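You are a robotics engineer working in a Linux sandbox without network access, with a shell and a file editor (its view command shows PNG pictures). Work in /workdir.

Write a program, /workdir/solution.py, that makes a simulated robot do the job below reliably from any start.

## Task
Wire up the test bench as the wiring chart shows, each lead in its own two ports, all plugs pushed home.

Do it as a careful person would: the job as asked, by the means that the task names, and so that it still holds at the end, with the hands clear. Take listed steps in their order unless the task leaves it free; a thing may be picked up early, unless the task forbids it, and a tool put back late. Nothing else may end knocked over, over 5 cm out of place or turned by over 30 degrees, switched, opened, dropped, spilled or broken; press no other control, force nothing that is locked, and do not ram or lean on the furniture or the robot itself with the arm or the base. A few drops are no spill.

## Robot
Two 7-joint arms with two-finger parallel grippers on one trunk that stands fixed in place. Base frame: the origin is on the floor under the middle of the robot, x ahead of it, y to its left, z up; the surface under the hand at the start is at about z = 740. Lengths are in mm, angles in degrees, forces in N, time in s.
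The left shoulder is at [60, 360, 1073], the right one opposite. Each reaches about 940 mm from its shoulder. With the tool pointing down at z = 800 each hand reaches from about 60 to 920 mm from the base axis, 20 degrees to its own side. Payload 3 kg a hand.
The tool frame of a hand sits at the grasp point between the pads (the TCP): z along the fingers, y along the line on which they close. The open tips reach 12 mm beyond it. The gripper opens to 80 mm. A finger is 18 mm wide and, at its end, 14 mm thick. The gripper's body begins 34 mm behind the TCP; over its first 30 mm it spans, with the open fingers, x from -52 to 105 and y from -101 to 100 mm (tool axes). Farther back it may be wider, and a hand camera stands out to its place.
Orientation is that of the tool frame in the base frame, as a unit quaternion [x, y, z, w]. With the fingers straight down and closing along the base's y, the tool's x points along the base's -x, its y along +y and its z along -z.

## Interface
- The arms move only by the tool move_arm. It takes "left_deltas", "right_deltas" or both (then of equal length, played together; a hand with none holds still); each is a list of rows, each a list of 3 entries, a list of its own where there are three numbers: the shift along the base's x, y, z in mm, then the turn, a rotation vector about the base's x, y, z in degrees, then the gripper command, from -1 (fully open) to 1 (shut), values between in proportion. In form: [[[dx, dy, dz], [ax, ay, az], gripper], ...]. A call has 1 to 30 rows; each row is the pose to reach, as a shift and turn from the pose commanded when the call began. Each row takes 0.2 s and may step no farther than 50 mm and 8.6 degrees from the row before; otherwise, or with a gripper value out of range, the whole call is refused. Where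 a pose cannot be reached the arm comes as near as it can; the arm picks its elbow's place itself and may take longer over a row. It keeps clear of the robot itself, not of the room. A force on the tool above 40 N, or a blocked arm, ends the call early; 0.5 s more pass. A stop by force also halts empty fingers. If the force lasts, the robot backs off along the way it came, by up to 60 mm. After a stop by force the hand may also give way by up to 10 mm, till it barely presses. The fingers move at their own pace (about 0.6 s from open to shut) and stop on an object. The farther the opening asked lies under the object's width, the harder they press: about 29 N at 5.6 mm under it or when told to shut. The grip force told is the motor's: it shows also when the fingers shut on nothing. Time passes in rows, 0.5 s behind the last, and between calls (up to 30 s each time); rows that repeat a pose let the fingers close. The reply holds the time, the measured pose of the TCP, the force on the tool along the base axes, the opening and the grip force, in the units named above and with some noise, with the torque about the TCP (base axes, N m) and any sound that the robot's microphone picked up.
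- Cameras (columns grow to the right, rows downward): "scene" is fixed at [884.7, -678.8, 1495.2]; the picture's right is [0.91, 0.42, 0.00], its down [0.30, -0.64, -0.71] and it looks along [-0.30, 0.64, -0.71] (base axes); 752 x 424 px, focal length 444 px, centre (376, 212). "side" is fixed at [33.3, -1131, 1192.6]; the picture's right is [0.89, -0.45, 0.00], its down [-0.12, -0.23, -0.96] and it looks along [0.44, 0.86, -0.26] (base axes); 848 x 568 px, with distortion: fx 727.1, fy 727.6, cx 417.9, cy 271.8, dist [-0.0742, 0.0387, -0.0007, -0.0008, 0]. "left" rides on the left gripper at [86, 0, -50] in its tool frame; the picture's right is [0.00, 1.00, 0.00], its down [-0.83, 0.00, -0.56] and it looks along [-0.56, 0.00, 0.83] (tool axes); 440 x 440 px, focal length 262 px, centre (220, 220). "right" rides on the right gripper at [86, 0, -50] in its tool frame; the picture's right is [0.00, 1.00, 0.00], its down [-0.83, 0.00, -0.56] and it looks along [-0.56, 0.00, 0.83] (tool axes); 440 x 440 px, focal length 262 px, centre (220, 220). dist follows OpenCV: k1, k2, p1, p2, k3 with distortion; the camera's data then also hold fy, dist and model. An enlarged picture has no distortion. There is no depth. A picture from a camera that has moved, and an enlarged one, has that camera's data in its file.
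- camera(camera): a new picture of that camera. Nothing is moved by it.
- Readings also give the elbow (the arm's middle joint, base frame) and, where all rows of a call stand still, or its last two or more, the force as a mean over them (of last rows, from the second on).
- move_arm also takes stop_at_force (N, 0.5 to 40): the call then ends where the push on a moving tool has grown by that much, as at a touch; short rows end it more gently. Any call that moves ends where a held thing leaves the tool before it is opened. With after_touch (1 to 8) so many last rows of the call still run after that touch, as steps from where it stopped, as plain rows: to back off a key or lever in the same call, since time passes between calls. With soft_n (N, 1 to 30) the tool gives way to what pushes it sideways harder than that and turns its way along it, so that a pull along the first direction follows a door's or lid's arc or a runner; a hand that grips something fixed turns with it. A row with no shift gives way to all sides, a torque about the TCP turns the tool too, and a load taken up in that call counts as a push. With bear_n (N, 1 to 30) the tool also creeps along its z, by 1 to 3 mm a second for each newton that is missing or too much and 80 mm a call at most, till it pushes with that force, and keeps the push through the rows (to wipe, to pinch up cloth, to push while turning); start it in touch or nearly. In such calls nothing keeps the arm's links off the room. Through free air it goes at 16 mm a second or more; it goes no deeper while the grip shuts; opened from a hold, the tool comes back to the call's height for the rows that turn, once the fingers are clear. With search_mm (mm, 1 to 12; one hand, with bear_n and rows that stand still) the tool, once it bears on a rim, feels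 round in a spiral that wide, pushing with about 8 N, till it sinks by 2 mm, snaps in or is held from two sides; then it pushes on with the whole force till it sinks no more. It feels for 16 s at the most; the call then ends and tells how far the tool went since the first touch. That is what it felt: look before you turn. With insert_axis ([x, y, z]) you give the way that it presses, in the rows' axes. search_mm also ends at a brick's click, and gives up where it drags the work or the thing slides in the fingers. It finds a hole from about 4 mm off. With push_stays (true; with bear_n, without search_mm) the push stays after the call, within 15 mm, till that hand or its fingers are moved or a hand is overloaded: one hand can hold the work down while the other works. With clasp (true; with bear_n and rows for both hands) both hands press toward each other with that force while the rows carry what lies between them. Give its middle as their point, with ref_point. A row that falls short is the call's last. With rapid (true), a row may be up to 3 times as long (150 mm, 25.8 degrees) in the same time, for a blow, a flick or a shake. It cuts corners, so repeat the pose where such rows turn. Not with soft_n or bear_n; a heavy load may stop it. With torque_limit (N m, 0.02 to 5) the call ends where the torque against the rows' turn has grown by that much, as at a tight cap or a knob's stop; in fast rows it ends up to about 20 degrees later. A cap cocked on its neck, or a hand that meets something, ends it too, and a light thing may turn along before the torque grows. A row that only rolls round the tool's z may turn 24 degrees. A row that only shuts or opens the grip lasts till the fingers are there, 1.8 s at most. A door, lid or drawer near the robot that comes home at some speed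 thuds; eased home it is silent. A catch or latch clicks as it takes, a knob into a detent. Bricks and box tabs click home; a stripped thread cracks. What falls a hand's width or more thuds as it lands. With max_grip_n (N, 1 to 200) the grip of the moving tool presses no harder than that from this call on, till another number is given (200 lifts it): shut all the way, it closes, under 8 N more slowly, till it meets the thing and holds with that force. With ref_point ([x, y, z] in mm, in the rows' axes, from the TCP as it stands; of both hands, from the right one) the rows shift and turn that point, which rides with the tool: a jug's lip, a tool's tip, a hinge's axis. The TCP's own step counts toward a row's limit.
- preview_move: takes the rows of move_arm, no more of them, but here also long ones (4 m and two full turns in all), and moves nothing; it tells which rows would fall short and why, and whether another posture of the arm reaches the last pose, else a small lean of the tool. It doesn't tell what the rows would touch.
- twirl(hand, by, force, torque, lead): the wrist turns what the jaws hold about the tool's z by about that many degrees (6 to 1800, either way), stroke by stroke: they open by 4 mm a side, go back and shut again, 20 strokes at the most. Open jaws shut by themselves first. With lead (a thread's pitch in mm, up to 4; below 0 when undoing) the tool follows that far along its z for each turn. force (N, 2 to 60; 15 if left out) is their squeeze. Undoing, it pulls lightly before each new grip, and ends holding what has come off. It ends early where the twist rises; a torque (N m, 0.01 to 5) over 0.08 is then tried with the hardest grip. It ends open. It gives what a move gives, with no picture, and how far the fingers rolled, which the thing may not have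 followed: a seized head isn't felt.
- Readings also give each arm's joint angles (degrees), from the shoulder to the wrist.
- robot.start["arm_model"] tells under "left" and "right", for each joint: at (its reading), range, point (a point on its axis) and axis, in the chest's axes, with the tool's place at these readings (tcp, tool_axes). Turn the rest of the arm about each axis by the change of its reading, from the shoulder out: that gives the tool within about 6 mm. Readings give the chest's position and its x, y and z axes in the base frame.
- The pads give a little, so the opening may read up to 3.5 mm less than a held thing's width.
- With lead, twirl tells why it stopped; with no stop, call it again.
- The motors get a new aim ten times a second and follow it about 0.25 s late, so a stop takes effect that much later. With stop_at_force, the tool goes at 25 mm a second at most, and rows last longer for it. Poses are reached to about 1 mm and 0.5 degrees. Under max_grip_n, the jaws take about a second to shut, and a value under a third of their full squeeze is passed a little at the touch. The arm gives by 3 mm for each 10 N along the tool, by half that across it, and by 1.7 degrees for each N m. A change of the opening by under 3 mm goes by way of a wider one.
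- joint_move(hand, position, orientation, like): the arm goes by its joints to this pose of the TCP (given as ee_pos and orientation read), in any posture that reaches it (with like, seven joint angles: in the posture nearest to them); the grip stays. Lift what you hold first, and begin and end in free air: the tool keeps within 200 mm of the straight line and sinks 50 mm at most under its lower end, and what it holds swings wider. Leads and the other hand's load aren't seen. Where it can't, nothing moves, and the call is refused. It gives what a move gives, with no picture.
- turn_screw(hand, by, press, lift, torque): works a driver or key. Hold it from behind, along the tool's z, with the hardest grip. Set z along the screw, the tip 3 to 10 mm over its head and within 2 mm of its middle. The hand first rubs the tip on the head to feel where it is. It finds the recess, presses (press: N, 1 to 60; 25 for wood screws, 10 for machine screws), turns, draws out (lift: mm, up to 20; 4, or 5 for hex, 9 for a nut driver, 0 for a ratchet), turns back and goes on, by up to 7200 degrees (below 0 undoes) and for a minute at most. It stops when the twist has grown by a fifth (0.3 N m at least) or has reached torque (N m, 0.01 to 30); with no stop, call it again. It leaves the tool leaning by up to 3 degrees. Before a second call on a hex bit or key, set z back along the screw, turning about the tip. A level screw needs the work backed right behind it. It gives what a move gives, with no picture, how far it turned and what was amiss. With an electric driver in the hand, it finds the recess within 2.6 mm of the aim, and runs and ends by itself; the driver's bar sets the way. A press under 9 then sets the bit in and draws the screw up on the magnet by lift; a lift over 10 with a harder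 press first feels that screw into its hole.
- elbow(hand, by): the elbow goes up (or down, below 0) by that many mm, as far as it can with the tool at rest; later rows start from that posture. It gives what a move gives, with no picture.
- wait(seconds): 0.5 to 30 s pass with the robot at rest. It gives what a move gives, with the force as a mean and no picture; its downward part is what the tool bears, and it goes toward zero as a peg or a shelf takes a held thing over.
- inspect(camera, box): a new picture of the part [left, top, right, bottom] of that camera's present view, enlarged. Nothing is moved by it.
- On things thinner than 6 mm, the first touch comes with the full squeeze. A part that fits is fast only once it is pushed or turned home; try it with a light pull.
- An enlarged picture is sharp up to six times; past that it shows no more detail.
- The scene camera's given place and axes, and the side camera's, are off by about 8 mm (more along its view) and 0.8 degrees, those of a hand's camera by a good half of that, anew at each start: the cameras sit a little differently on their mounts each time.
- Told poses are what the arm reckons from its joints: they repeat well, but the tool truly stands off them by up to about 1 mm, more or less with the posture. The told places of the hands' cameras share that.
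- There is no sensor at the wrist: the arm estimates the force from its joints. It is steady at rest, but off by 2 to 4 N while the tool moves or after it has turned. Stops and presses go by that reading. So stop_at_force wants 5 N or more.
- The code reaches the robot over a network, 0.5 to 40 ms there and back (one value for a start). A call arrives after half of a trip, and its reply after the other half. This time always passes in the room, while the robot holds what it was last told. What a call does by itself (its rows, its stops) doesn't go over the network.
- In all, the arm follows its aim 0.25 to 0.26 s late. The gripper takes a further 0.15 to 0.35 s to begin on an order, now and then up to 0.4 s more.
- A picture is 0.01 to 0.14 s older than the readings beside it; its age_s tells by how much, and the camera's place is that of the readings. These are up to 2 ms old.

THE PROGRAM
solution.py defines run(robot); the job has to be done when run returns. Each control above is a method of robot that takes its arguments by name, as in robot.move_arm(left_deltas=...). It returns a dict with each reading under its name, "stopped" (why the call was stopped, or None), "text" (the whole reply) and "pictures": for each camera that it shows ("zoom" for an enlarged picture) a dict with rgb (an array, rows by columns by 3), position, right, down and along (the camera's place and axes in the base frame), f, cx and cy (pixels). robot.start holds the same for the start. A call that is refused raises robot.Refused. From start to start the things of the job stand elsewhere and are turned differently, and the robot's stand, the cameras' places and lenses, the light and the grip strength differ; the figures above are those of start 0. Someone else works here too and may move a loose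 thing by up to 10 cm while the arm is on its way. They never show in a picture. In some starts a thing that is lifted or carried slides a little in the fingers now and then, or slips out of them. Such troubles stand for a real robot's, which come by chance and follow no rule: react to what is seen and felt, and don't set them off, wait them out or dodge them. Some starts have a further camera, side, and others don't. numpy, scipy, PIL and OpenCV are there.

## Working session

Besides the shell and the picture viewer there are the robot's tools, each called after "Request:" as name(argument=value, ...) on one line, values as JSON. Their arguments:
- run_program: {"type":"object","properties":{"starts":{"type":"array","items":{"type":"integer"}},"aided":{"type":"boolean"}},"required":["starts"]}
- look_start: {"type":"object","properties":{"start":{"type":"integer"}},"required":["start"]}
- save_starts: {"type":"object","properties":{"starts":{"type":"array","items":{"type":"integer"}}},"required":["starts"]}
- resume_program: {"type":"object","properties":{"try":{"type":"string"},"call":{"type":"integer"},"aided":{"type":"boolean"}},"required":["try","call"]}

Start 0 reads:
time_s: 0.0
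left_ee_pos: [617.3, 177.2, 1101.0]
left_orientation: [0.0, 1.0, 0.0, 0.001]
left_wrist_force: [0.0, 0.0, 0.0]
left_ft_torque: [0.0, 0.0, 0.0]
left_width: 80.0
left_finger_force: 0.1
left_joint angles: [12.2, 5.4, 6.2, 107.2, -0.7, 67.3, 18.7]
left_elbow: [167.0, 328.1, 1380.1]
right_ee_pos: [594.3, -327.3, 1004.8]
right_orientation: [0.0, 1.0, 0.0, 0.0]
right_wrist_force: [0.0, 0.0, 0.0]
right_ft_torque: [0.0, 0.0, 0.0]
right_width: 80.0
right_finger_force: 0.0
right_joint angles: [5.4, 2.3, -1.9, 126.0, 0.1, 51.6, 3.5]
right_elbow: [155.0, -354.0, 1385.0]
chest position: [0.0, -0.0, 1073.0]
chest axes: [[1.0, -0.0002, 0.0], [0.0002, 1.0, 0.0], [0.0, 0.0, 1.0]]
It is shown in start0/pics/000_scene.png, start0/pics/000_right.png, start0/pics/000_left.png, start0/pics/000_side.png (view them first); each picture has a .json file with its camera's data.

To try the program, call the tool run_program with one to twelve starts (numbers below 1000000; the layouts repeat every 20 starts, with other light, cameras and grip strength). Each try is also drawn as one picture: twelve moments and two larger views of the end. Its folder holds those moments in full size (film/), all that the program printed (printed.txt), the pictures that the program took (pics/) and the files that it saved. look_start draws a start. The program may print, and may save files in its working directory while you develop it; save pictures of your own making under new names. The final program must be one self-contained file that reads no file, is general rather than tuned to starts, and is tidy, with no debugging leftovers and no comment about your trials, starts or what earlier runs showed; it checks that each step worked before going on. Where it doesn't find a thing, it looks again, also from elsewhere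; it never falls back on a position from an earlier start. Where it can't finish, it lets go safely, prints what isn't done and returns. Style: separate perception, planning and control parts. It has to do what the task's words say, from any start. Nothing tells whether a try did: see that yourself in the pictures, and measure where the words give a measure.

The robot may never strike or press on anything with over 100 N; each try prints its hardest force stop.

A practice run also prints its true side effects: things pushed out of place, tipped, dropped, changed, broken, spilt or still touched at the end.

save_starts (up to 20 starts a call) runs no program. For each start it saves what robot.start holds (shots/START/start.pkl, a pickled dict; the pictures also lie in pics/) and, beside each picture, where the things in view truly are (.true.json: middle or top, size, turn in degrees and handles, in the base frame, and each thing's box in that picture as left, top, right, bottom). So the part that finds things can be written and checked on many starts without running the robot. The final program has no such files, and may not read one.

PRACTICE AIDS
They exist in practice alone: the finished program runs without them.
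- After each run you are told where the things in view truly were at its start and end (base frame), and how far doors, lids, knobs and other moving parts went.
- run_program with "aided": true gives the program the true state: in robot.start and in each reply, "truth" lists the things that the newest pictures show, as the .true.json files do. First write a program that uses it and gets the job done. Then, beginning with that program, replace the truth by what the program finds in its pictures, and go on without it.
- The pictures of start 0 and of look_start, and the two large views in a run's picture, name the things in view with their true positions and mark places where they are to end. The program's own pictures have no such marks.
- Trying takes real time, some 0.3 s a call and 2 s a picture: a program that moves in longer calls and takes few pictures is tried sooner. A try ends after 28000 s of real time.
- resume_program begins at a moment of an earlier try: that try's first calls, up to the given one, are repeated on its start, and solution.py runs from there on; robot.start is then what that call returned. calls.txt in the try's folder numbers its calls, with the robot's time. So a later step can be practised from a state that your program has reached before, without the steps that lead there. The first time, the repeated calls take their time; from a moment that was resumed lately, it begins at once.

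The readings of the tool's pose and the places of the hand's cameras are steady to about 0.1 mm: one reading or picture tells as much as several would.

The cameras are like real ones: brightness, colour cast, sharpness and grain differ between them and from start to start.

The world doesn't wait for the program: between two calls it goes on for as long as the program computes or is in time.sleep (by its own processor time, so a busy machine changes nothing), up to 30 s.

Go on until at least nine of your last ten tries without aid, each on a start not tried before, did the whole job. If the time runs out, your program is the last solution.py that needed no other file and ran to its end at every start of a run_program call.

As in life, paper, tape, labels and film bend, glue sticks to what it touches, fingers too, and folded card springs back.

```bash
cd /workdir; ls -laR . | head -50; cat start0/pics/*.json; nproc; free -g; python3 -c "import cv2, scipy, numpy; print(cv2.__version__, scipy.__version__, numpy.__version__)"
```

```text
.:
total 16
drwxr-xr-x  4 agent agent 4096 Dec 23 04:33 .
drwxr-xr-x 22 root  root  4096 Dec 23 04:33 ..
drwxr-xr-x  2 agent agent 4096 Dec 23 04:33 pics
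drwxr-xr-x  3 agent agent 4096 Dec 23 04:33 start0

./pics:
total 8
drwxr-xr-x 2 agent agent 4096 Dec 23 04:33 .
drwxr-xr-x 4 agent agent 4096 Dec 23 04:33 ..

./start0:
total 12
drwxr-xr-x 3 agent agent 4096 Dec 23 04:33 .
drwxr-xr-x 4 agent agent 4096 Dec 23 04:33 ..
drwxr-xr-x 2 agent agent 4096 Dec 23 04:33 pics

./start0/pics:
total 1720
drwxr-xr-x 2 agent agent   4096 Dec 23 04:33 .
drwxr-xr-x 3 agent agent   4096 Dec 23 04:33 ..
-rw-r--r-- 1 agent agent    191 Jan  1  1970 000_left.json
-rw-r--r-- 1 agent agent 256949 Jan  1  1970 000_left.png
-rw-r--r-- 1 agent agent    194 Jan  1  1970 000_right.json
-rw-r--r-- 1 agent agent 235410 Jan  1  1970 000_right.png
-rw-r--r-- 1 agent agent    195 Jan  1  1970 000_scene.json
-rw-r--r-- 1 agent agent 512076 Jan  1  1970 000_scene.png
-rw-r--r-- 1 agent agent    274 Jan  1  1970 000_side.json
-rw-r--r-- 1 agent agent 723664 Jan  1  1970 000_side.png
{"position": [530.7, 178.1, 1150.7], "right": [0.0002, 1.0, 0.0019], "down": [0.826, -0.0013, 0.5637], "along": [0.5637, 0.0014, -0.826], "f": 261.9, "cx": 220.0, "cy": 220.0, "age_s": 0.026}{"position": [508.2, -327.0, 1054.8], "right": [0.0007, 1.0, 0.0012], "down": [0.8267, -0.0013, 0.5626], "along": [0.5626, 0.0006, -0.8267], "f": 261.9, "cx": 220.0, "cy": 220.0, "age_s": 0.047}{"position": [884.7, -678.8, 1495.2], "right": [0.9063, 0.4226, 0.0], "down": [0.2983, -0.6399, -0.7082], "along": [-0.2993, 0.6418, -0.706], "f": 444.2, "cx": 376.0, "cy": 212.0, "age_s": 0.024}{"position": [33.3, -1131.0, 1192.6], "right": [0.891, -0.454, 0.0], "down": [-0.1196, -0.2348, -0.9647], "along": [0.438, 0.8595, -0.2635], "f": 727.1, "cx": 417.9, "cy": 271.8, "fy": 727.6, "dist": [-0.0742, 0.0387, -0.0007, -0.0008, 0], "model": "radial", "age_s": 0.034}2
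               total        used        free      shared  buff/cache   available
Mem:               3           0           3           0           0           3
Swap:              0           0           0
4.12.0 1.16.1 2.3.5
```

View /workdir/start0/pics/000_scene.png

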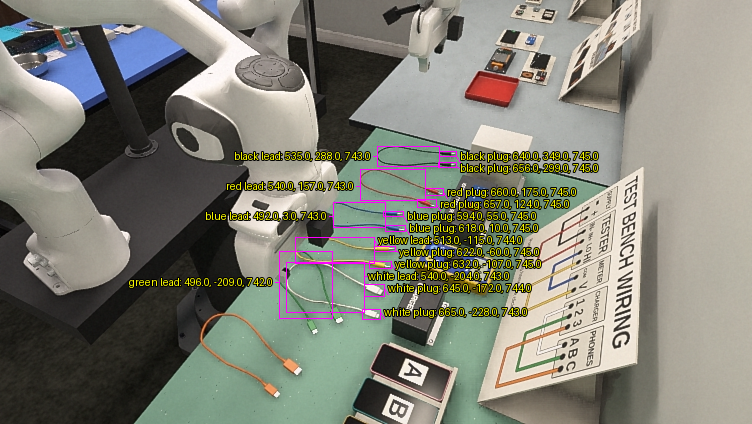

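View /workdir/start0/pics/000_right.png

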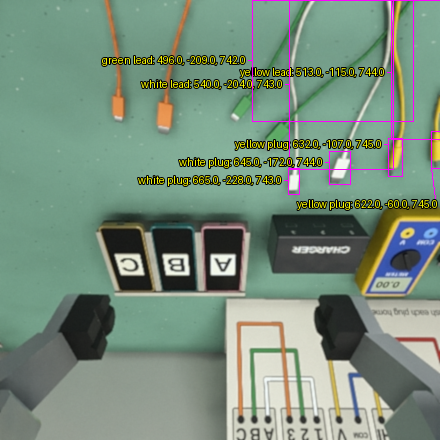

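View /workdir/start0/pics/000_left.png

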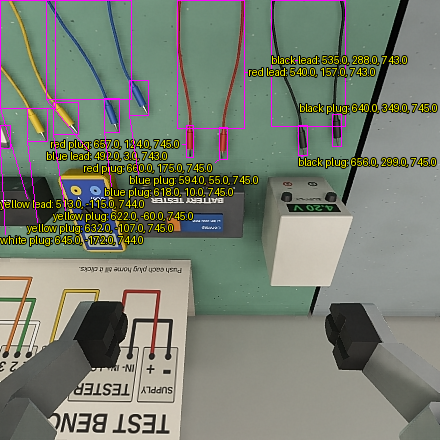

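View /workdir/start0/pics/000_side.png

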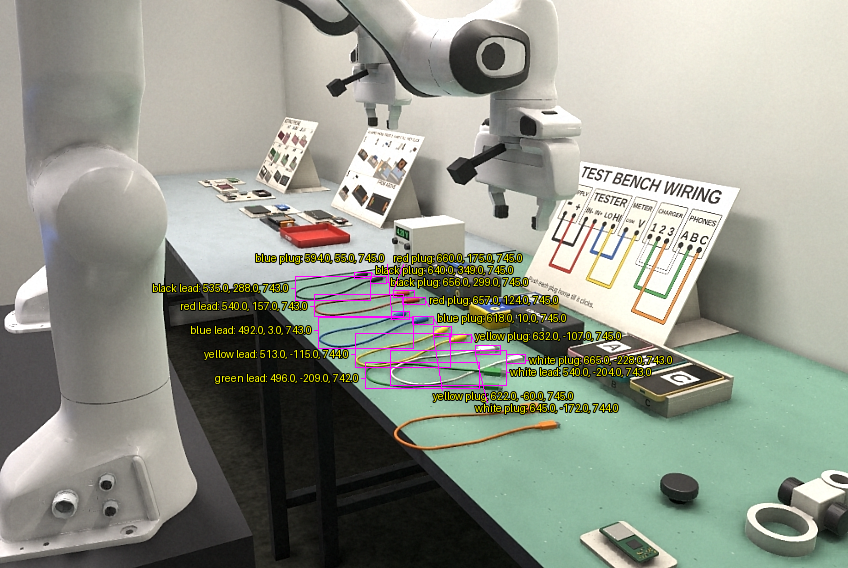

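Request:
save_starts(starts=[0,1,2,3,4,5,6,7,8,9,10,11,12,13,14,15,16,17,18,19])

```text
shots/0: start.pkl, pics/000_scene.true.json, pics/000_right.true.json, pics/000_left.true.json, pics/000_side.true.json
shots/1: start.pkl, pics/000_scene.true.json, pics/000_right.true.json, pics/000_left.true.json, pics/000_side.true.json
shots/2: start.pkl, pics/000_scene.true.json, pics/000_right.true.json, pics/000_left.true.json, pics/000_side.true.json
shots/3: start.pkl, pics/000_scene.true.json, pics/000_right.true.json, pics/000_left.true.json, pics/000_side.true.json
shots/4: start.pkl, pics/000_scene.true.json, pics/000_right.true.json, pics/000_left.true.json, pics/000_side.true.json
shots/5: start.pkl, pics/000_scene.true.json, pics/000_right.true.json, pics/000_left.true.json, pics/000_side.true.json
shots/6: start.pkl, pics/000_scene.true.json, pics/000_right.true.json, pics/000_left.true.json, pics/000_side.true.json
shots/7: start.pkl, pics/000_scene.true.json, pics/000_right.true.json, pics/000_left.true.json, pics/000_side.true.json
shots/8: start.pkl, pics/000_scene.true.json, pics/000_right.true.json, pics/000_left.true.json, pics/000_side.true.json
shots/9: start.pkl, pics/000_scene.true.json, pics/000_right.true.json, pics/000_left.true.json, pics/000_side.true.json
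shots/10: start.pkl, pics/000_scene.true.json, pics/000_right.true.json, pics/000_left.true.json, pics/000_side.true.json
shots/11: start.pkl, pics/000_scene.true.json, pics/000_right.true.json, pics/000_left.true.json, pics/000_side.true.json
shots/12: start.pkl, pics/000_scene.true.json, pics/000_right.true.json, pics/000_left.true.json, pics/000_side.true.json
shots/13: start.pkl, pics/000_scene.true.json, pics/000_right.true.json, pics/000_left.true.json, pics/000_side.true.json
shots/14: start.pkl, pics/000_scene.true.json, pics/000_right.true.json, pics/000_left.true.json, pics/000_side.true.json
shots/15: start.pkl, pics/000_scene.true.json, pics/000_right.true.json, pics/000_left.true.json, pics/000_side.true.json
shots/16: start.pkl, pics/000_scene.true.json, pics/000_right.true.json, pics/000_left.true.json, pics/000_side.true.json
shots/17: start.pkl, pics/000_scene.true.json, pics/000_right.true.json, pics/000_left.true.json, pics/000_side.true.json
shots/18: start.pkl, pics/000_scene.true.json, pics/000_right.true.json, pics/000_left.true.json, pics/000_side.true.json
shots/19: start.pkl, pics/000_scene.true.json, pics/000_right.true.json, pics/000_left.true.json, pics/000_side.true.json
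```

```bash
cd /workdir; ls shots/0/pics; python3 -c "
import json,pickle
for c in ['scene','left','right','side']:
    d=json.load(open(f'shots/0/pics/000_{c}.true.json'))
    print(c, type(d))
    for x in (d if isinstance(d,list) else d.items()): print('  ',x)
s=pickle.load(open('shots/0/start.pkl','rb'))
for k,v in s.items():
    if k!='pictures': print(k,':',v)
print({k:{kk:(vv if kk!='rgb' else vv.shape) for kk,vv in v.items()} for k,v in s['pictures'].items()})
"
```

```text
000_left.json
000_left.png
000_left.true.json
000_right.json
000_right.png
000_right.true.json
000_scene.json
000_scene.png
000_scene.true.json
000_side.json
000_side.png
000_side.true.json
scene <class 'dict'>
   ('time_s', 0.0)
   ('things', [{'name': 'black lead', 'centre': [535.0, 288.0, 743.0], 'corners': [[634.0, 292.0, 745.0], [618.0, 342.0, 745.0], [464.0, 295.0, 742.0], [479.0, 239.0, 742.0]], 'top_z': 746.0, 'box': [377, 146, 439, 166]}, {'name': 'black plug', 'centre': [640.0, 349.0, 745.0], 'size': [11.0, 11.0, 49.0], 'yaw': -72.0, 'tilt': 90, 'foot_top_z': [740.0, 751.0], 'box': [439, 151, 456, 156]}, {'name': 'black plug', 'centre': [656.0, 299.0, 745.0], 'size': [11.0, 11.0, 49.0], 'yaw': -72.0, 'tilt': 90, 'foot_top_z': [740.0, 751.0], 'box': [438, 162, 456, 167]}, {'name': 'red lead', 'centre': [540.0, 157.0, 743.0], 'corners': [[638.0, 177.0, 745.0], [477.0, 194.0, 742.0], [469.0, 135.0, 742.0], [635.0, 125.0, 745.0]], 'top_z': 746.0, 'box': [360, 169, 425, 200]}, {'name': 'red plug', 'centre': [660.0, 175.0, 745.0], 'size': [11.0, 11.0, 49.0], 'yaw': -93.0, 'tilt': 90, 'foot_top_z': [740.0, 751.0], 'box': [425, 188, 443, 195]}, {'name': 'red plug', 'centre': [657.0, 124.0, 745.0], 'size': [11.0, 11.0, 49.0], 'yaw': -93.0, 'tilt': 90, 'foot_top_z': [740.0, 751.0], 'box': [417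, 199, 436, 207]}, {'name': 'blue lead', 'centre': [492.0, 3.0, 743.0], 'corners': [[596.0, 6.0, 745.0], [573.0, 47.0, 745.0], [417.0, 15.0, 742.0], [432.0, -38.0, 742.0]], 'top_z': 746.0, 'box': [333, 202, 385, 227]}, {'name': 'blue plug', 'centre': [594.0, 55.0, 745.0], 'size': [11.0, 11.0, 49.0], 'yaw': -69.0, 'tilt': 90, 'foot_top_z': [740.0, 751.0], 'box': [383, 211, 403, 216]}, {'name': 'blue plug', 'centre': [618.0, 10.0, 745.0], 'size': [11.0, 11.0, 49.0], 'yaw': -81.0, 'tilt': 90, 'foot_top_z': [740.0, 751.0], 'box': [385, 225, 405, 231]}, {'name': 'yellow lead', 'centre': [513.0, -115.0, 744.0], 'corners': [[609.0, -111.0, 745.0], [602.0, -69.0, 745.0], [437.0, -106.0, 742.0], [451.0, -156.0, 746.0]], 'top_z': 748.0, 'box': [295, 237, 374, 263]}, {'name': 'yellow plug', 'centre': [622.0, -60.0, 745.0], 'size': [11.0, 11.0, 49.0], 'yaw': -65.0, 'tilt': 90, 'foot_top_z': [740.0, 751.0], 'box': [374, 246, 395, 251]}, {'name': 'yellow plug', 'centre': [632.0, -107.0, 745.0], 'size': [11.0, 11.0, 49.0], 'yaw': -81.0, 'tilt': 90, 'foot_top_z': [739.0, 752.0], 'box': [369, 261, 391, 268]}, {'name': 'white lead', 'centre': [540.0, -204.0, 743.0], 'corners': [[648.0, -228.0, 743.0], [626.0, -170.0, 744.0], [465.0, -181.0, 744.0], [480.0, -239.0, 742.0]], 'top_z': 745.0, 'box': [286, 262, 364, 312]}, {'name': 'white plug', 'centre': [645.0, -172.0, 744.0], 'size': [16.0, 8.0, 43.0], 'yaw': -95.0, 'tilt': 90, 'foot_top_z': [740.0, 748.0], 'box': [364, 284, 384, 296]}, {'name': 'white plug', 'centre': [665.0, -228.0, 743.0], 'size': [12.0, 7.0, 36.0], 'yaw': -87.0, 'tilt': 90, 'foot_top_z': [740.0, 747.0], 'box': [362, 309, 380, 319]}, {'name': 'green lead', 'centre': [496.0, -209.0, 742.0], 'corners': [[588.0, -246.0, 745.0], [455.0, -142.0, 742.0], [425.0, -194.0, 742.0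], [559.0, -290.0, 743.0]], 'top_z': 745.0, 'box': [279, 251, 332, 318]}])
left <class 'dict'>
   ('time_s', 0.0)
   ('things', [{'name': 'black lead', 'centre': [535.0, 288.0, 743.0], 'corners': [[634.0, 292.0, 745.0], [618.0, 342.0, 745.0], [464.0, 295.0, 742.0], [479.0, 239.0, 742.0]], 'top_z': 746.0, 'box': [271, 0, 345, 126]}, {'name': 'black plug', 'centre': [640.0, 349.0, 745.0], 'size': [11.0, 11.0, 49.0], 'yaw': -72.0, 'tilt': 90, 'foot_top_z': [740.0, 751.0], 'box': [332, 114, 341, 146]}, {'name': 'black plug', 'centre': [656.0, 299.0, 745.0], 'size': [11.0, 11.0, 49.0], 'yaw': -72.0, 'tilt': 90, 'foot_top_z': [740.0, 751.0], 'box': [298, 125, 307, 155]}, {'name': 'red lead', 'centre': [540.0, 157.0, 743.0], 'corners': [[638.0, 177.0, 745.0], [477.0, 194.0, 742.0], [469.0, 135.0, 742.0], [635.0, 125.0, 745.0]], 'top_z': 746.0, 'box': [177, 0, 244, 128]}, {'name': 'red plug', 'centre': [660.0, 175.0, 745.0], 'size': [11.0, 11.0, 49.0], 'yaw': -93.0, 'tilt': 90, 'foot_top_z': [740.0, 751.0], 'box': [219, 127, 227, 159]}, {'name': 'red plug', 'centre': [657.0, 124.0, 745.0], 'size': [11.0, 11.0, 49.0], 'yaw': -93.0, 'tilt': 90, 'foot_top_z': [740.0, 751.0], 'box': [186, 125, 193, 157]}, {'name': 'blue lead', 'centre': [492.0, 3.0, 743.0], 'corners': [[596.0, 6.0, 745.0], [573.0, 47.0, 745.0], [417.0, 15.0, 742.0], [432.0, -38.0, 742.0]], 'top_z': 746.0, 'box': [46, 0, 131, 99]}, {'name': 'blue plug', 'centre': [594.0, 55.0, 745.0], 'size': [11.0, 11.0, 49.0], 'yaw': -69.0, 'tilt': 90, 'foot_top_z': [740.0, 751.0], 'box': [129, 80, 148, 115]}, {'name': 'blue plug', 'centre': [618.0, 10.0, 745.0], 'size': [11.0, 11.0, 49.0], 'yaw': -81.0, 'tilt': 90, 'foot_top_z': [740.0, 751.0], 'box': [104, 98, 119, 132]}, {'name': 'yellow lead', 'centre': [513.0, -115.0, 744.0],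 'corners': [[609.0, -111.0, 745.0], [602.0, -69.0, 745.0], [437.0, -106.0, 742.0], [451.0, -156.0, 746.0]], 'top_z': 748.0, 'box': [0, 0, 55, 108]}, {'name': 'yellow plug', 'centre': [622.0, -60.0, 745.0], 'size': [11.0, 11.0, 49.0], 'yaw': -65.0, 'tilt': 90, 'foot_top_z': [740.0, 751.0], 'box': [53, 102, 78, 134]}, {'name': 'yellow plug', 'centre': [632.0, -107.0, 745.0], 'size': [11.0, 11.0, 49.0], 'yaw': -81.0, 'tilt': 90, 'foot_top_z': [739.0, 752.0], 'box': [27, 108, 47, 141]}, {'name': 'white lead', 'centre': [540.0, -204.0, 743.0], 'corners': [[648.0, -228.0, 743.0], [626.0, -170.0, 744.0], [465.0, -181.0, 744.0], [480.0, -239.0, 742.0]], 'top_z': 745.0}, {'name': 'white plug', 'centre': [645.0, -172.0, 744.0], 'size': [16.0, 8.0, 43.0], 'yaw': -95.0, 'tilt': 90, 'foot_top_z': [740.0, 748.0], 'box': [0, 125, 10, 148]}, {'name': 'white plug', 'centre': [665.0, -228.0, 743.0], 'size': [12.0, 7.0, 36.0], 'yaw': -87.0, 'tilt': 90, 'foot_top_z': [740.0, 747.0]}, {'name': 'green lead', 'centre': [496.0, -209.0, 742.0], 'corners': [[588.0, -246.0, 745.0], [455.0, -142.0, 742.0], [425.0, -194.0, 742.0], [559.0, -290.0, 743.0]], 'top_z': 745.0}])
right <class 'dict'>
   ('time_s', 0.0)
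   ('things', [{'name': 'black lead', 'centre': [535.0, 288.0, 743.0], 'corners': [[634.0, 292.0, 745.0], [618.0, 342.0, 745.0], [464.0, 295.0, 742.0], [479.0, 239.0, 742.0]], 'top_z': 746.0}, {'name': 'black plug', 'centre': [640.0, 349.0, 745.0], 'size': [11.0, 11.0, 49.0], 'yaw': -72.0, 'tilt': 90, 'foot_top_z': [740.0, 751.0]}, {'name': 'black plug', 'centre': [656.0, 299.0, 745.0], 'size': [11.0, 11.0, 49.0], 'yaw': -72.0, 'tilt': 90, 'foot_top_z': [740.0, 751.0]}, {'name': 'red lead', 'centre': [540.0, 157.0, 743.0], 'corners': [[638.0, 177.0, 745.0], [477.0, 194.0, 742.0], [469.0, 135.0, 742.0], [635.0, 125.0, 745.0]], 'top_z': 746.0}, {'name': 'red plug', 'centre': [660.0, 175.0, 745.0], 'size': [11.0, 11.0, 49.0], 'yaw': -93.0, 'tilt': 90, 'foot_top_z': [740.0, 751.0]}, {'name': 'red plug', 'centre': [657.0, 124.0, 745.0], 'size': [11.0, 11.0, 49.0], 'yaw': -93.0, 'tilt': 90, 'foot_top_z': [740.0, 751.0]}, {'name': 'blue lead', 'centre': [492.0, 3.0, 743.0], 'corners': [[596.0, 6.0, 745.0], [573.0, 47.0, 745.0], [417.0, 15.0, 742.0], [432.0, -38.0, 742.0]], 'top_z': 746.0}, {'name': 'blue plug', 'centre': [594.0, 55.0, 745.0], 'size': [11.0, 11.0, 49.0], 'yaw': -69.0, 'tilt': 90, 'foot_top_z': [740.0, 751.0]}, {'name': 'blue plug', 'centre': [618.0, 10.0, 745.0], 'size': [11.0, 11.0, 49.0], 'yaw': -81.0, 'tilt': 90, 'foot_top_z': [740.0, 751.0]}, {'name': 'yellow lead', 'centre': [513.0, -115.0, 744.0], 'corners': [[609.0, -111.0, 745.0], [602.0, -69.0, 745.0], [437.0, -106.0, 742.0], [451.0, -156.0, 746.0]], 'top_z': 748.0, 'box': [391, 0, 440, 139]}, {'name': 'yellow plug', 'centre': [622.0, -60.0, 745.0], 'size': [11.0, 11.0, 49.0], 'yaw': -65.0, 'tilt': 90, 'foot_top_z': [740.0, 751.0], 'box': [431, 131, 440, 168]}, {'name': 'yellow plug', 'centre': [632.0,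 -107.0, 745.0], 'size': [11.0, 11.0, 49.0], 'yaw': -81.0, 'tilt': 90, 'foot_top_z': [739.0, 752.0], 'box': [388, 138, 402, 176]}, {'name': 'white lead', 'centre': [540.0, -204.0, 743.0], 'corners': [[648.0, -228.0, 743.0], [626.0, -170.0, 744.0], [465.0, -181.0, 744.0], [480.0, -239.0, 742.0]], 'top_z': 745.0, 'box': [289, 0, 393, 169]}, {'name': 'white plug', 'centre': [645.0, -172.0, 744.0], 'size': [16.0, 8.0, 43.0], 'yaw': -95.0, 'tilt': 90, 'foot_top_z': [740.0, 748.0], 'box': [329, 151, 350, 184]}, {'name': 'white plug', 'centre': [665.0, -228.0, 743.0], 'size': [12.0, 7.0, 36.0], 'yaw': -87.0, 'tilt': 90, 'foot_top_z': [740.0, 747.0], 'box': [288, 168, 299, 194]}, {'name': 'green lead', 'centre': [496.0, -209.0, 742.0], 'corners': [[588.0, -246.0, 745.0], [455.0, -142.0, 742.0], [425.0, -194.0, 742.0], [559.0, -290.0, 743.0]], 'top_z': 745.0, 'box': [252, 0, 413, 121]}])
side <class 'dict'>
   ('time_s', 0.0)
   ('things', [{'name': 'black lead', 'centre': [535.0, 288.0, 743.0], 'corners': [[634.0, 292.0, 745.0], [618.0, 342.0, 745.0], [464.0, 295.0, 742.0], [479.0, 239.0, 742.0]], 'top_z': 746.0, 'box': [295, 276, 370, 300]}, {'name': 'black plug', 'centre': [640.0, 349.0, 745.0], 'size': [11.0, 11.0, 49.0], 'yaw': -72.0, 'tilt': 90, 'foot_top_z': [740.0, 751.0], 'box': [354, 272, 371, 278]}, {'name': 'black plug', 'centre': [656.0, 299.0, 745.0], 'size': [11.0, 11.0, 49.0], 'yaw': -72.0, 'tilt': 90, 'foot_top_z': [740.0, 751.0], 'box': [370, 276, 386, 283]}, {'name': 'red lead', 'centre': [540.0, 157.0, 743.0], 'corners': [[638.0, 177.0, 745.0], [477.0, 194.0, 742.0], [469.0, 135.0, 742.0], [635.0, 125.0, 745.0]], 'top_z': 746.0, 'box': [314, 294, 403, 316]}, {'name': 'red plug', 'centre': [660.0, 175.0, 745.0], 'size': [11.0, 11.0, 49.0], 'yaw': -93.0, 'tilt':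 90, 'foot_top_z': [740.0, 751.0], 'box': [393, 290, 414, 297]}, {'name': 'red plug', 'centre': [657.0, 124.0, 745.0], 'size': [11.0, 11.0, 49.0], 'yaw': -93.0, 'tilt': 90, 'foot_top_z': [740.0, 751.0], 'box': [402, 297, 425, 304]}, {'name': 'blue lead', 'centre': [492.0, 3.0, 743.0], 'corners': [[596.0, 6.0, 745.0], [573.0, 47.0, 745.0], [417.0, 15.0, 742.0], [432.0, -38.0, 742.0]], 'top_z': 746.0, 'box': [318, 317, 413, 348]}, {'name': 'blue plug', 'centre': [594.0, 55.0, 745.0], 'size': [11.0, 11.0, 49.0], 'yaw': -69.0, 'tilt': 90, 'foot_top_z': [740.0, 751.0], 'box': [391, 311, 409, 319]}, {'name': 'blue plug', 'centre': [618.0, 10.0, 745.0], 'size': [11.0, 11.0, 49.0], 'yaw': -81.0, 'tilt': 90, 'foot_top_z': [740.0, 751.0], 'box': [412, 316, 433, 324]}, {'name': 'yellow lead', 'centre': [513.0, -115.0, 744.0], 'corners': [[609.0, -111.0, 745.0], [602.0, -69.0, 745.0], [437.0, -106.0, 742.0], [451.0, -156.0, 746.0]], 'top_z': 748.0, 'box': [355, 333, 450, 367]}, {'name': 'yellow plug', 'centre': [622.0, -60.0, 745.0], 'size': [11.0, 11.0, 49.0], 'yaw': -65.0, 'tilt': 90, 'foot_top_z': [740.0, 751.0], 'box': [433, 326, 451, 336]}, {'name': 'yellow plug', 'centre': [632.0, -107.0, 745.0], 'size': [11.0, 11.0, 49.0], 'yaw': -81.0, 'tilt': 90, 'foot_top_z': [739.0, 752.0], 'box': [449, 334, 471, 342]}, {'name': 'white lead', 'centre': [540.0, -204.0, 743.0], 'corners': [[648.0, -228.0, 743.0], [626.0, -170.0, 744.0], [465.0, -181.0, 744.0], [480.0, -239.0, 742.0]], 'top_z': 745.0, 'box': [390, 350, 506, 385]}, {'name': 'white plug', 'centre': [645.0, -172.0, 744.0], 'size': [16.0, 8.0, 43.0], 'yaw': -95.0, 'tilt': 90, 'foot_top_z': [740.0, 748.0], 'box': [475, 345, 500, 354]}, {'name': 'white plug', 'centre': [665.0, -228.0, 743.0], 'size': [12.0, 7.0, 36.0], 'yaw': -87.0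, 'tilt': 90, 'foot_top_z': [740.0, 747.0], 'box': [506, 354, 525, 363]}, {'name': 'green lead', 'centre': [496.0, -209.0, 742.0], 'corners': [[588.0, -246.0, 745.0], [455.0, -142.0, 742.0], [425.0, -194.0, 742.0], [559.0, -290.0, 743.0]], 'top_z': 745.0, 'box': [365, 362, 479, 388]}])
stopped : None
text : time_s: 0.0
left_ee_pos: [617.3, 177.2, 1101.0]
left_orientation: [0.0, 1.0, 0.0, 0.001]
left_wrist_force: [0.0, 0.0, 0.0]
left_ft_torque: [0.0, 0.0, 0.0]
left_width: 80.0
left_finger_force: 0.1
left_joint angles: [12.2, 5.4, 6.2, 107.2, -0.7, 67.3, 18.7]
left_elbow: [167.0, 328.1, 1380.1]
right_ee_pos: [594.3, -327.3, 1004.8]
right_orientation: [0.0, 1.0, 0.0, 0.0]
right_wrist_force: [0.0, 0.0, 0.0]
right_ft_torque: [0.0, 0.0, 0.0]
right_width: 80.0
right_finger_force: 0.0
right_joint angles: [5.4, 2.3, -1.9, 126.0, 0.1, 51.6, 3.5]
right_elbow: [155.0, -354.0, 1385.0]
chest position: [0.0, -0.0, 1073.0]
chest axes: [[1.0, -0.0002, 0.0], [0.0002, 1.0, 0.0], [0.0, 0.0, 1.0]]
time_s : 0.0
left_ee_pos : [617.3, 177.2, 1101.0]
left_orientation : [0.0, 1.0, 0.0, 0.001]
left_wrist_force : [0.0, 0.0, 0.0]
left_ft_torque : [0.0, 0.0, 0.0]
left_width : 80.0
left_finger_force : 0.1
left_joint angles : [12.2, 5.4, 6.2, 107.2, -0.7, 67.3, 18.7]
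left_elbow : [167.0, 328.1, 1380.1]
right_ee_pos : [594.3, -327.3, 1004.8]
right_orientation : [0.0, 1.0, 0.0, 0.0]
right_wrist_force : [0.0, 0.0, 0.0]
right_ft_torque : [0.0, 0.0, 0.0]
right_width : 80.0
right_finger_force : 0.0
right_joint angles : [5.4, 2.3, -1.9, 126.0, 0.1, 51.6, 3.5]
right_elbow : [155.0, -354.0, 1385.0]
chest position : [0.0, -0.0, 1073.0]
chest axes : [[1.0, -0.0002, 0.0], [0.0002, 1.0, 0.0], [0.0, 0.0, 1.0]]
arm_model : {'left': {'at': [12.25, 5.45, 6.16, 107.23, -0.69, 67.27, 18.68], 'range': [[-164.0, 164.0], [-99.0, 99.0], [-164.0, 164.0], [6.0, 174.0], [-164.0, 164.0], [-33.0, 179.0], [-209.0, 119.0]], 'point': [[60.0, 360.0, 0.0], [60.0, 360.0, 0.0], [89.3, 353.6, 314.6], [167.2, 327.7, 306.8], [533.5, 205.3, 235.1], [533.5, 205.3, 235.1], [617.1, 177.2, 128.2]], 'axis': [[0.0, 0.0, -1.0], [0.2121, 0.9772, 0.0], [-0.0928, 0.0201, -0.9955], [0.3152, 0.949, -0.0102], [-0.8746, 0.2946, 0.385], [0.3196, 0.9475, 0.001], [-0.0017, -0.0005, 1.0]], 'slides': [False, False, False, False, False, False, False], 'tcp': [617.2, 177.2, 28.2], 'tool_axes': [[-1.0, -0.0007, -0.0017], [-0.0007, 1.0, 0.0005], [0.0017, 0.0005, -1.0]]}, 'right': {'at': [5.42, 2.32, -1.9, 126.03, 0.1, 51.64, 3.46], 'range': [[-164.0, 164.0], [-99.0, 99.0], [-164.0, 164.0], [6.0, 174.0], [-164.0, 164.0], [-33.0, 179.0], [-209.0, 119.0]], 'point': [[60.0, -360.0, 0.0], [60.0, -360.0, 0.0], [72.7, -358.8, 315.7], [155.0, -353.7, 312.4], [506.7, -332.3, 138.9], [506.7, -332.3, 138.9], [594.6, -327.0, 31.9]], 'axis': [[0.0, 0.0, 1.0], [-0.0945, 0.9955, 0.0], [0.0403, 0.0038, 0.9992], [-0.0614, 0.9981, -0.0013], [0.7829, 0.0473, -0.6204], [-0.0603, 0.9982, 0.0], [0.0003, 0.0, -1.0]], 'slides': [False, False, False, False, False, False, False], 'tcp': [594.6, -327.0, -68.1], 'tool_axes':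 [[-1.0, 0.0, -0.0003], [0.0, 1.0, 0.0], [0.0003, 0.0, -1.0]]}}
{'scene': {'position': array([ 884.7, -678.8, 1495.2]), 'right': array([0.9063, 0.4226, 0.    ]), 'down': array([ 0.2983, -0.6399, -0.7082]), 'along': array([-0.2993,  0.6418, -0.706 ]), 'f': 444.2, 'cx': 376.0, 'cy': 212.0, 'age_s': 0.024, 'rgb': (424, 752, 3)}, 'right': {'position': array([ 508.2, -327. , 1054.8]), 'right': array([7.0e-04, 1.0e+00, 1.2e-03]), 'down': array([ 0.8267, -0.0013,  0.5626]), 'along': array([ 5.626e-01,  6.000e-04, -8.267e-01]), 'f': 261.9, 'cx': 220.0, 'cy': 220.0, 'age_s': 0.047, 'rgb': (440, 440, 3)}, 'left': {'position': array([ 530.7,  178.1, 1150.7]), 'right': array([2.0e-04, 1.0e+00, 1.9e-03]), 'down': array([ 0.826 , -0.0013,  0.5637]), 'along': array([ 0.5637,  0.0014, -0.826 ]), 'f': 261.9, 'cx': 220.0, 'cy': 220.0, 'age_s': 0.026, 'rgb': (440, 440, 3)}, 'side': {'position': array([   33.3, -1131. ,  1192.6]), 'right': array([ 0.891, -0.454,  0.   ]), 'down': array([-0.1196, -0.2348, -0.9647]), 'along': array([ 0.438 ,  0.8595, -0.2635]), 'f': 727.1, 'cx': 417.9, 'cy': 271.8, 'fy': 727.6, 'dist': array([-0.0742,  0.0387, -0.0007, -0.0008,  0.    ]), 'model': 'radial', 'age_s': 0.034, 'rgb': (568, 848, 3)}}
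```

```bash
cd /workdir; mkdir -p v; cat > mont.py <<'E'
import sys,cv2,numpy as np
def mont(ims,cols,scale=1.0,labels=None):
    ims=[cv2.resize(i,None,fx=scale,fy=scale,interpolation=cv2.INTER_AREA if scale<1 else cv2.INTER_CUBIC) for i in ims]
    h=max(i.shape[0] for i in ims);w=max(i.shape[1] for i in ims)
    rows=(len(ims)+cols-1)//cols
    out=np.zeros((rows*h,cols*w,3),np.uint8)
    for k,i in enumerate(ims):
        r,c=divmod(k,cols); out[r*h:r*h+i.shape[0],c*w:c*w+i.shape[1]]=i
        if labels: cv2.putText(out,str(labels[k]),(c*w+4,r*h+16),0,0.55,(0,255,255),2)
    return out
if __name__=='__main__':
    out,cols,scale=sys.argv[1],int(sys.argv[2]),float(sys.argv[3])
    fs=sys.argv[4:]
    cv2.imwrite(out,mont([cv2.imread(f) for f in fs],cols,scale,[f.split('/')[-1][:-4] if 'shots' not in f else f.split('/')[1] for f in fs]))
E
python3 mont.py v/s1.png 2 1 shots/{0,1,2,3,4,5}/pics/000_scene.png
python3 mont.py v/s2.png 2 1 shots/{6,7,8,9,10,11}/pics/000_scene.png
python3 mont.py v/s3.png 2 1 shots/{12,13,14,15,16,17,18,19}/pics/000_scene.png
```

```text
(no output)
```

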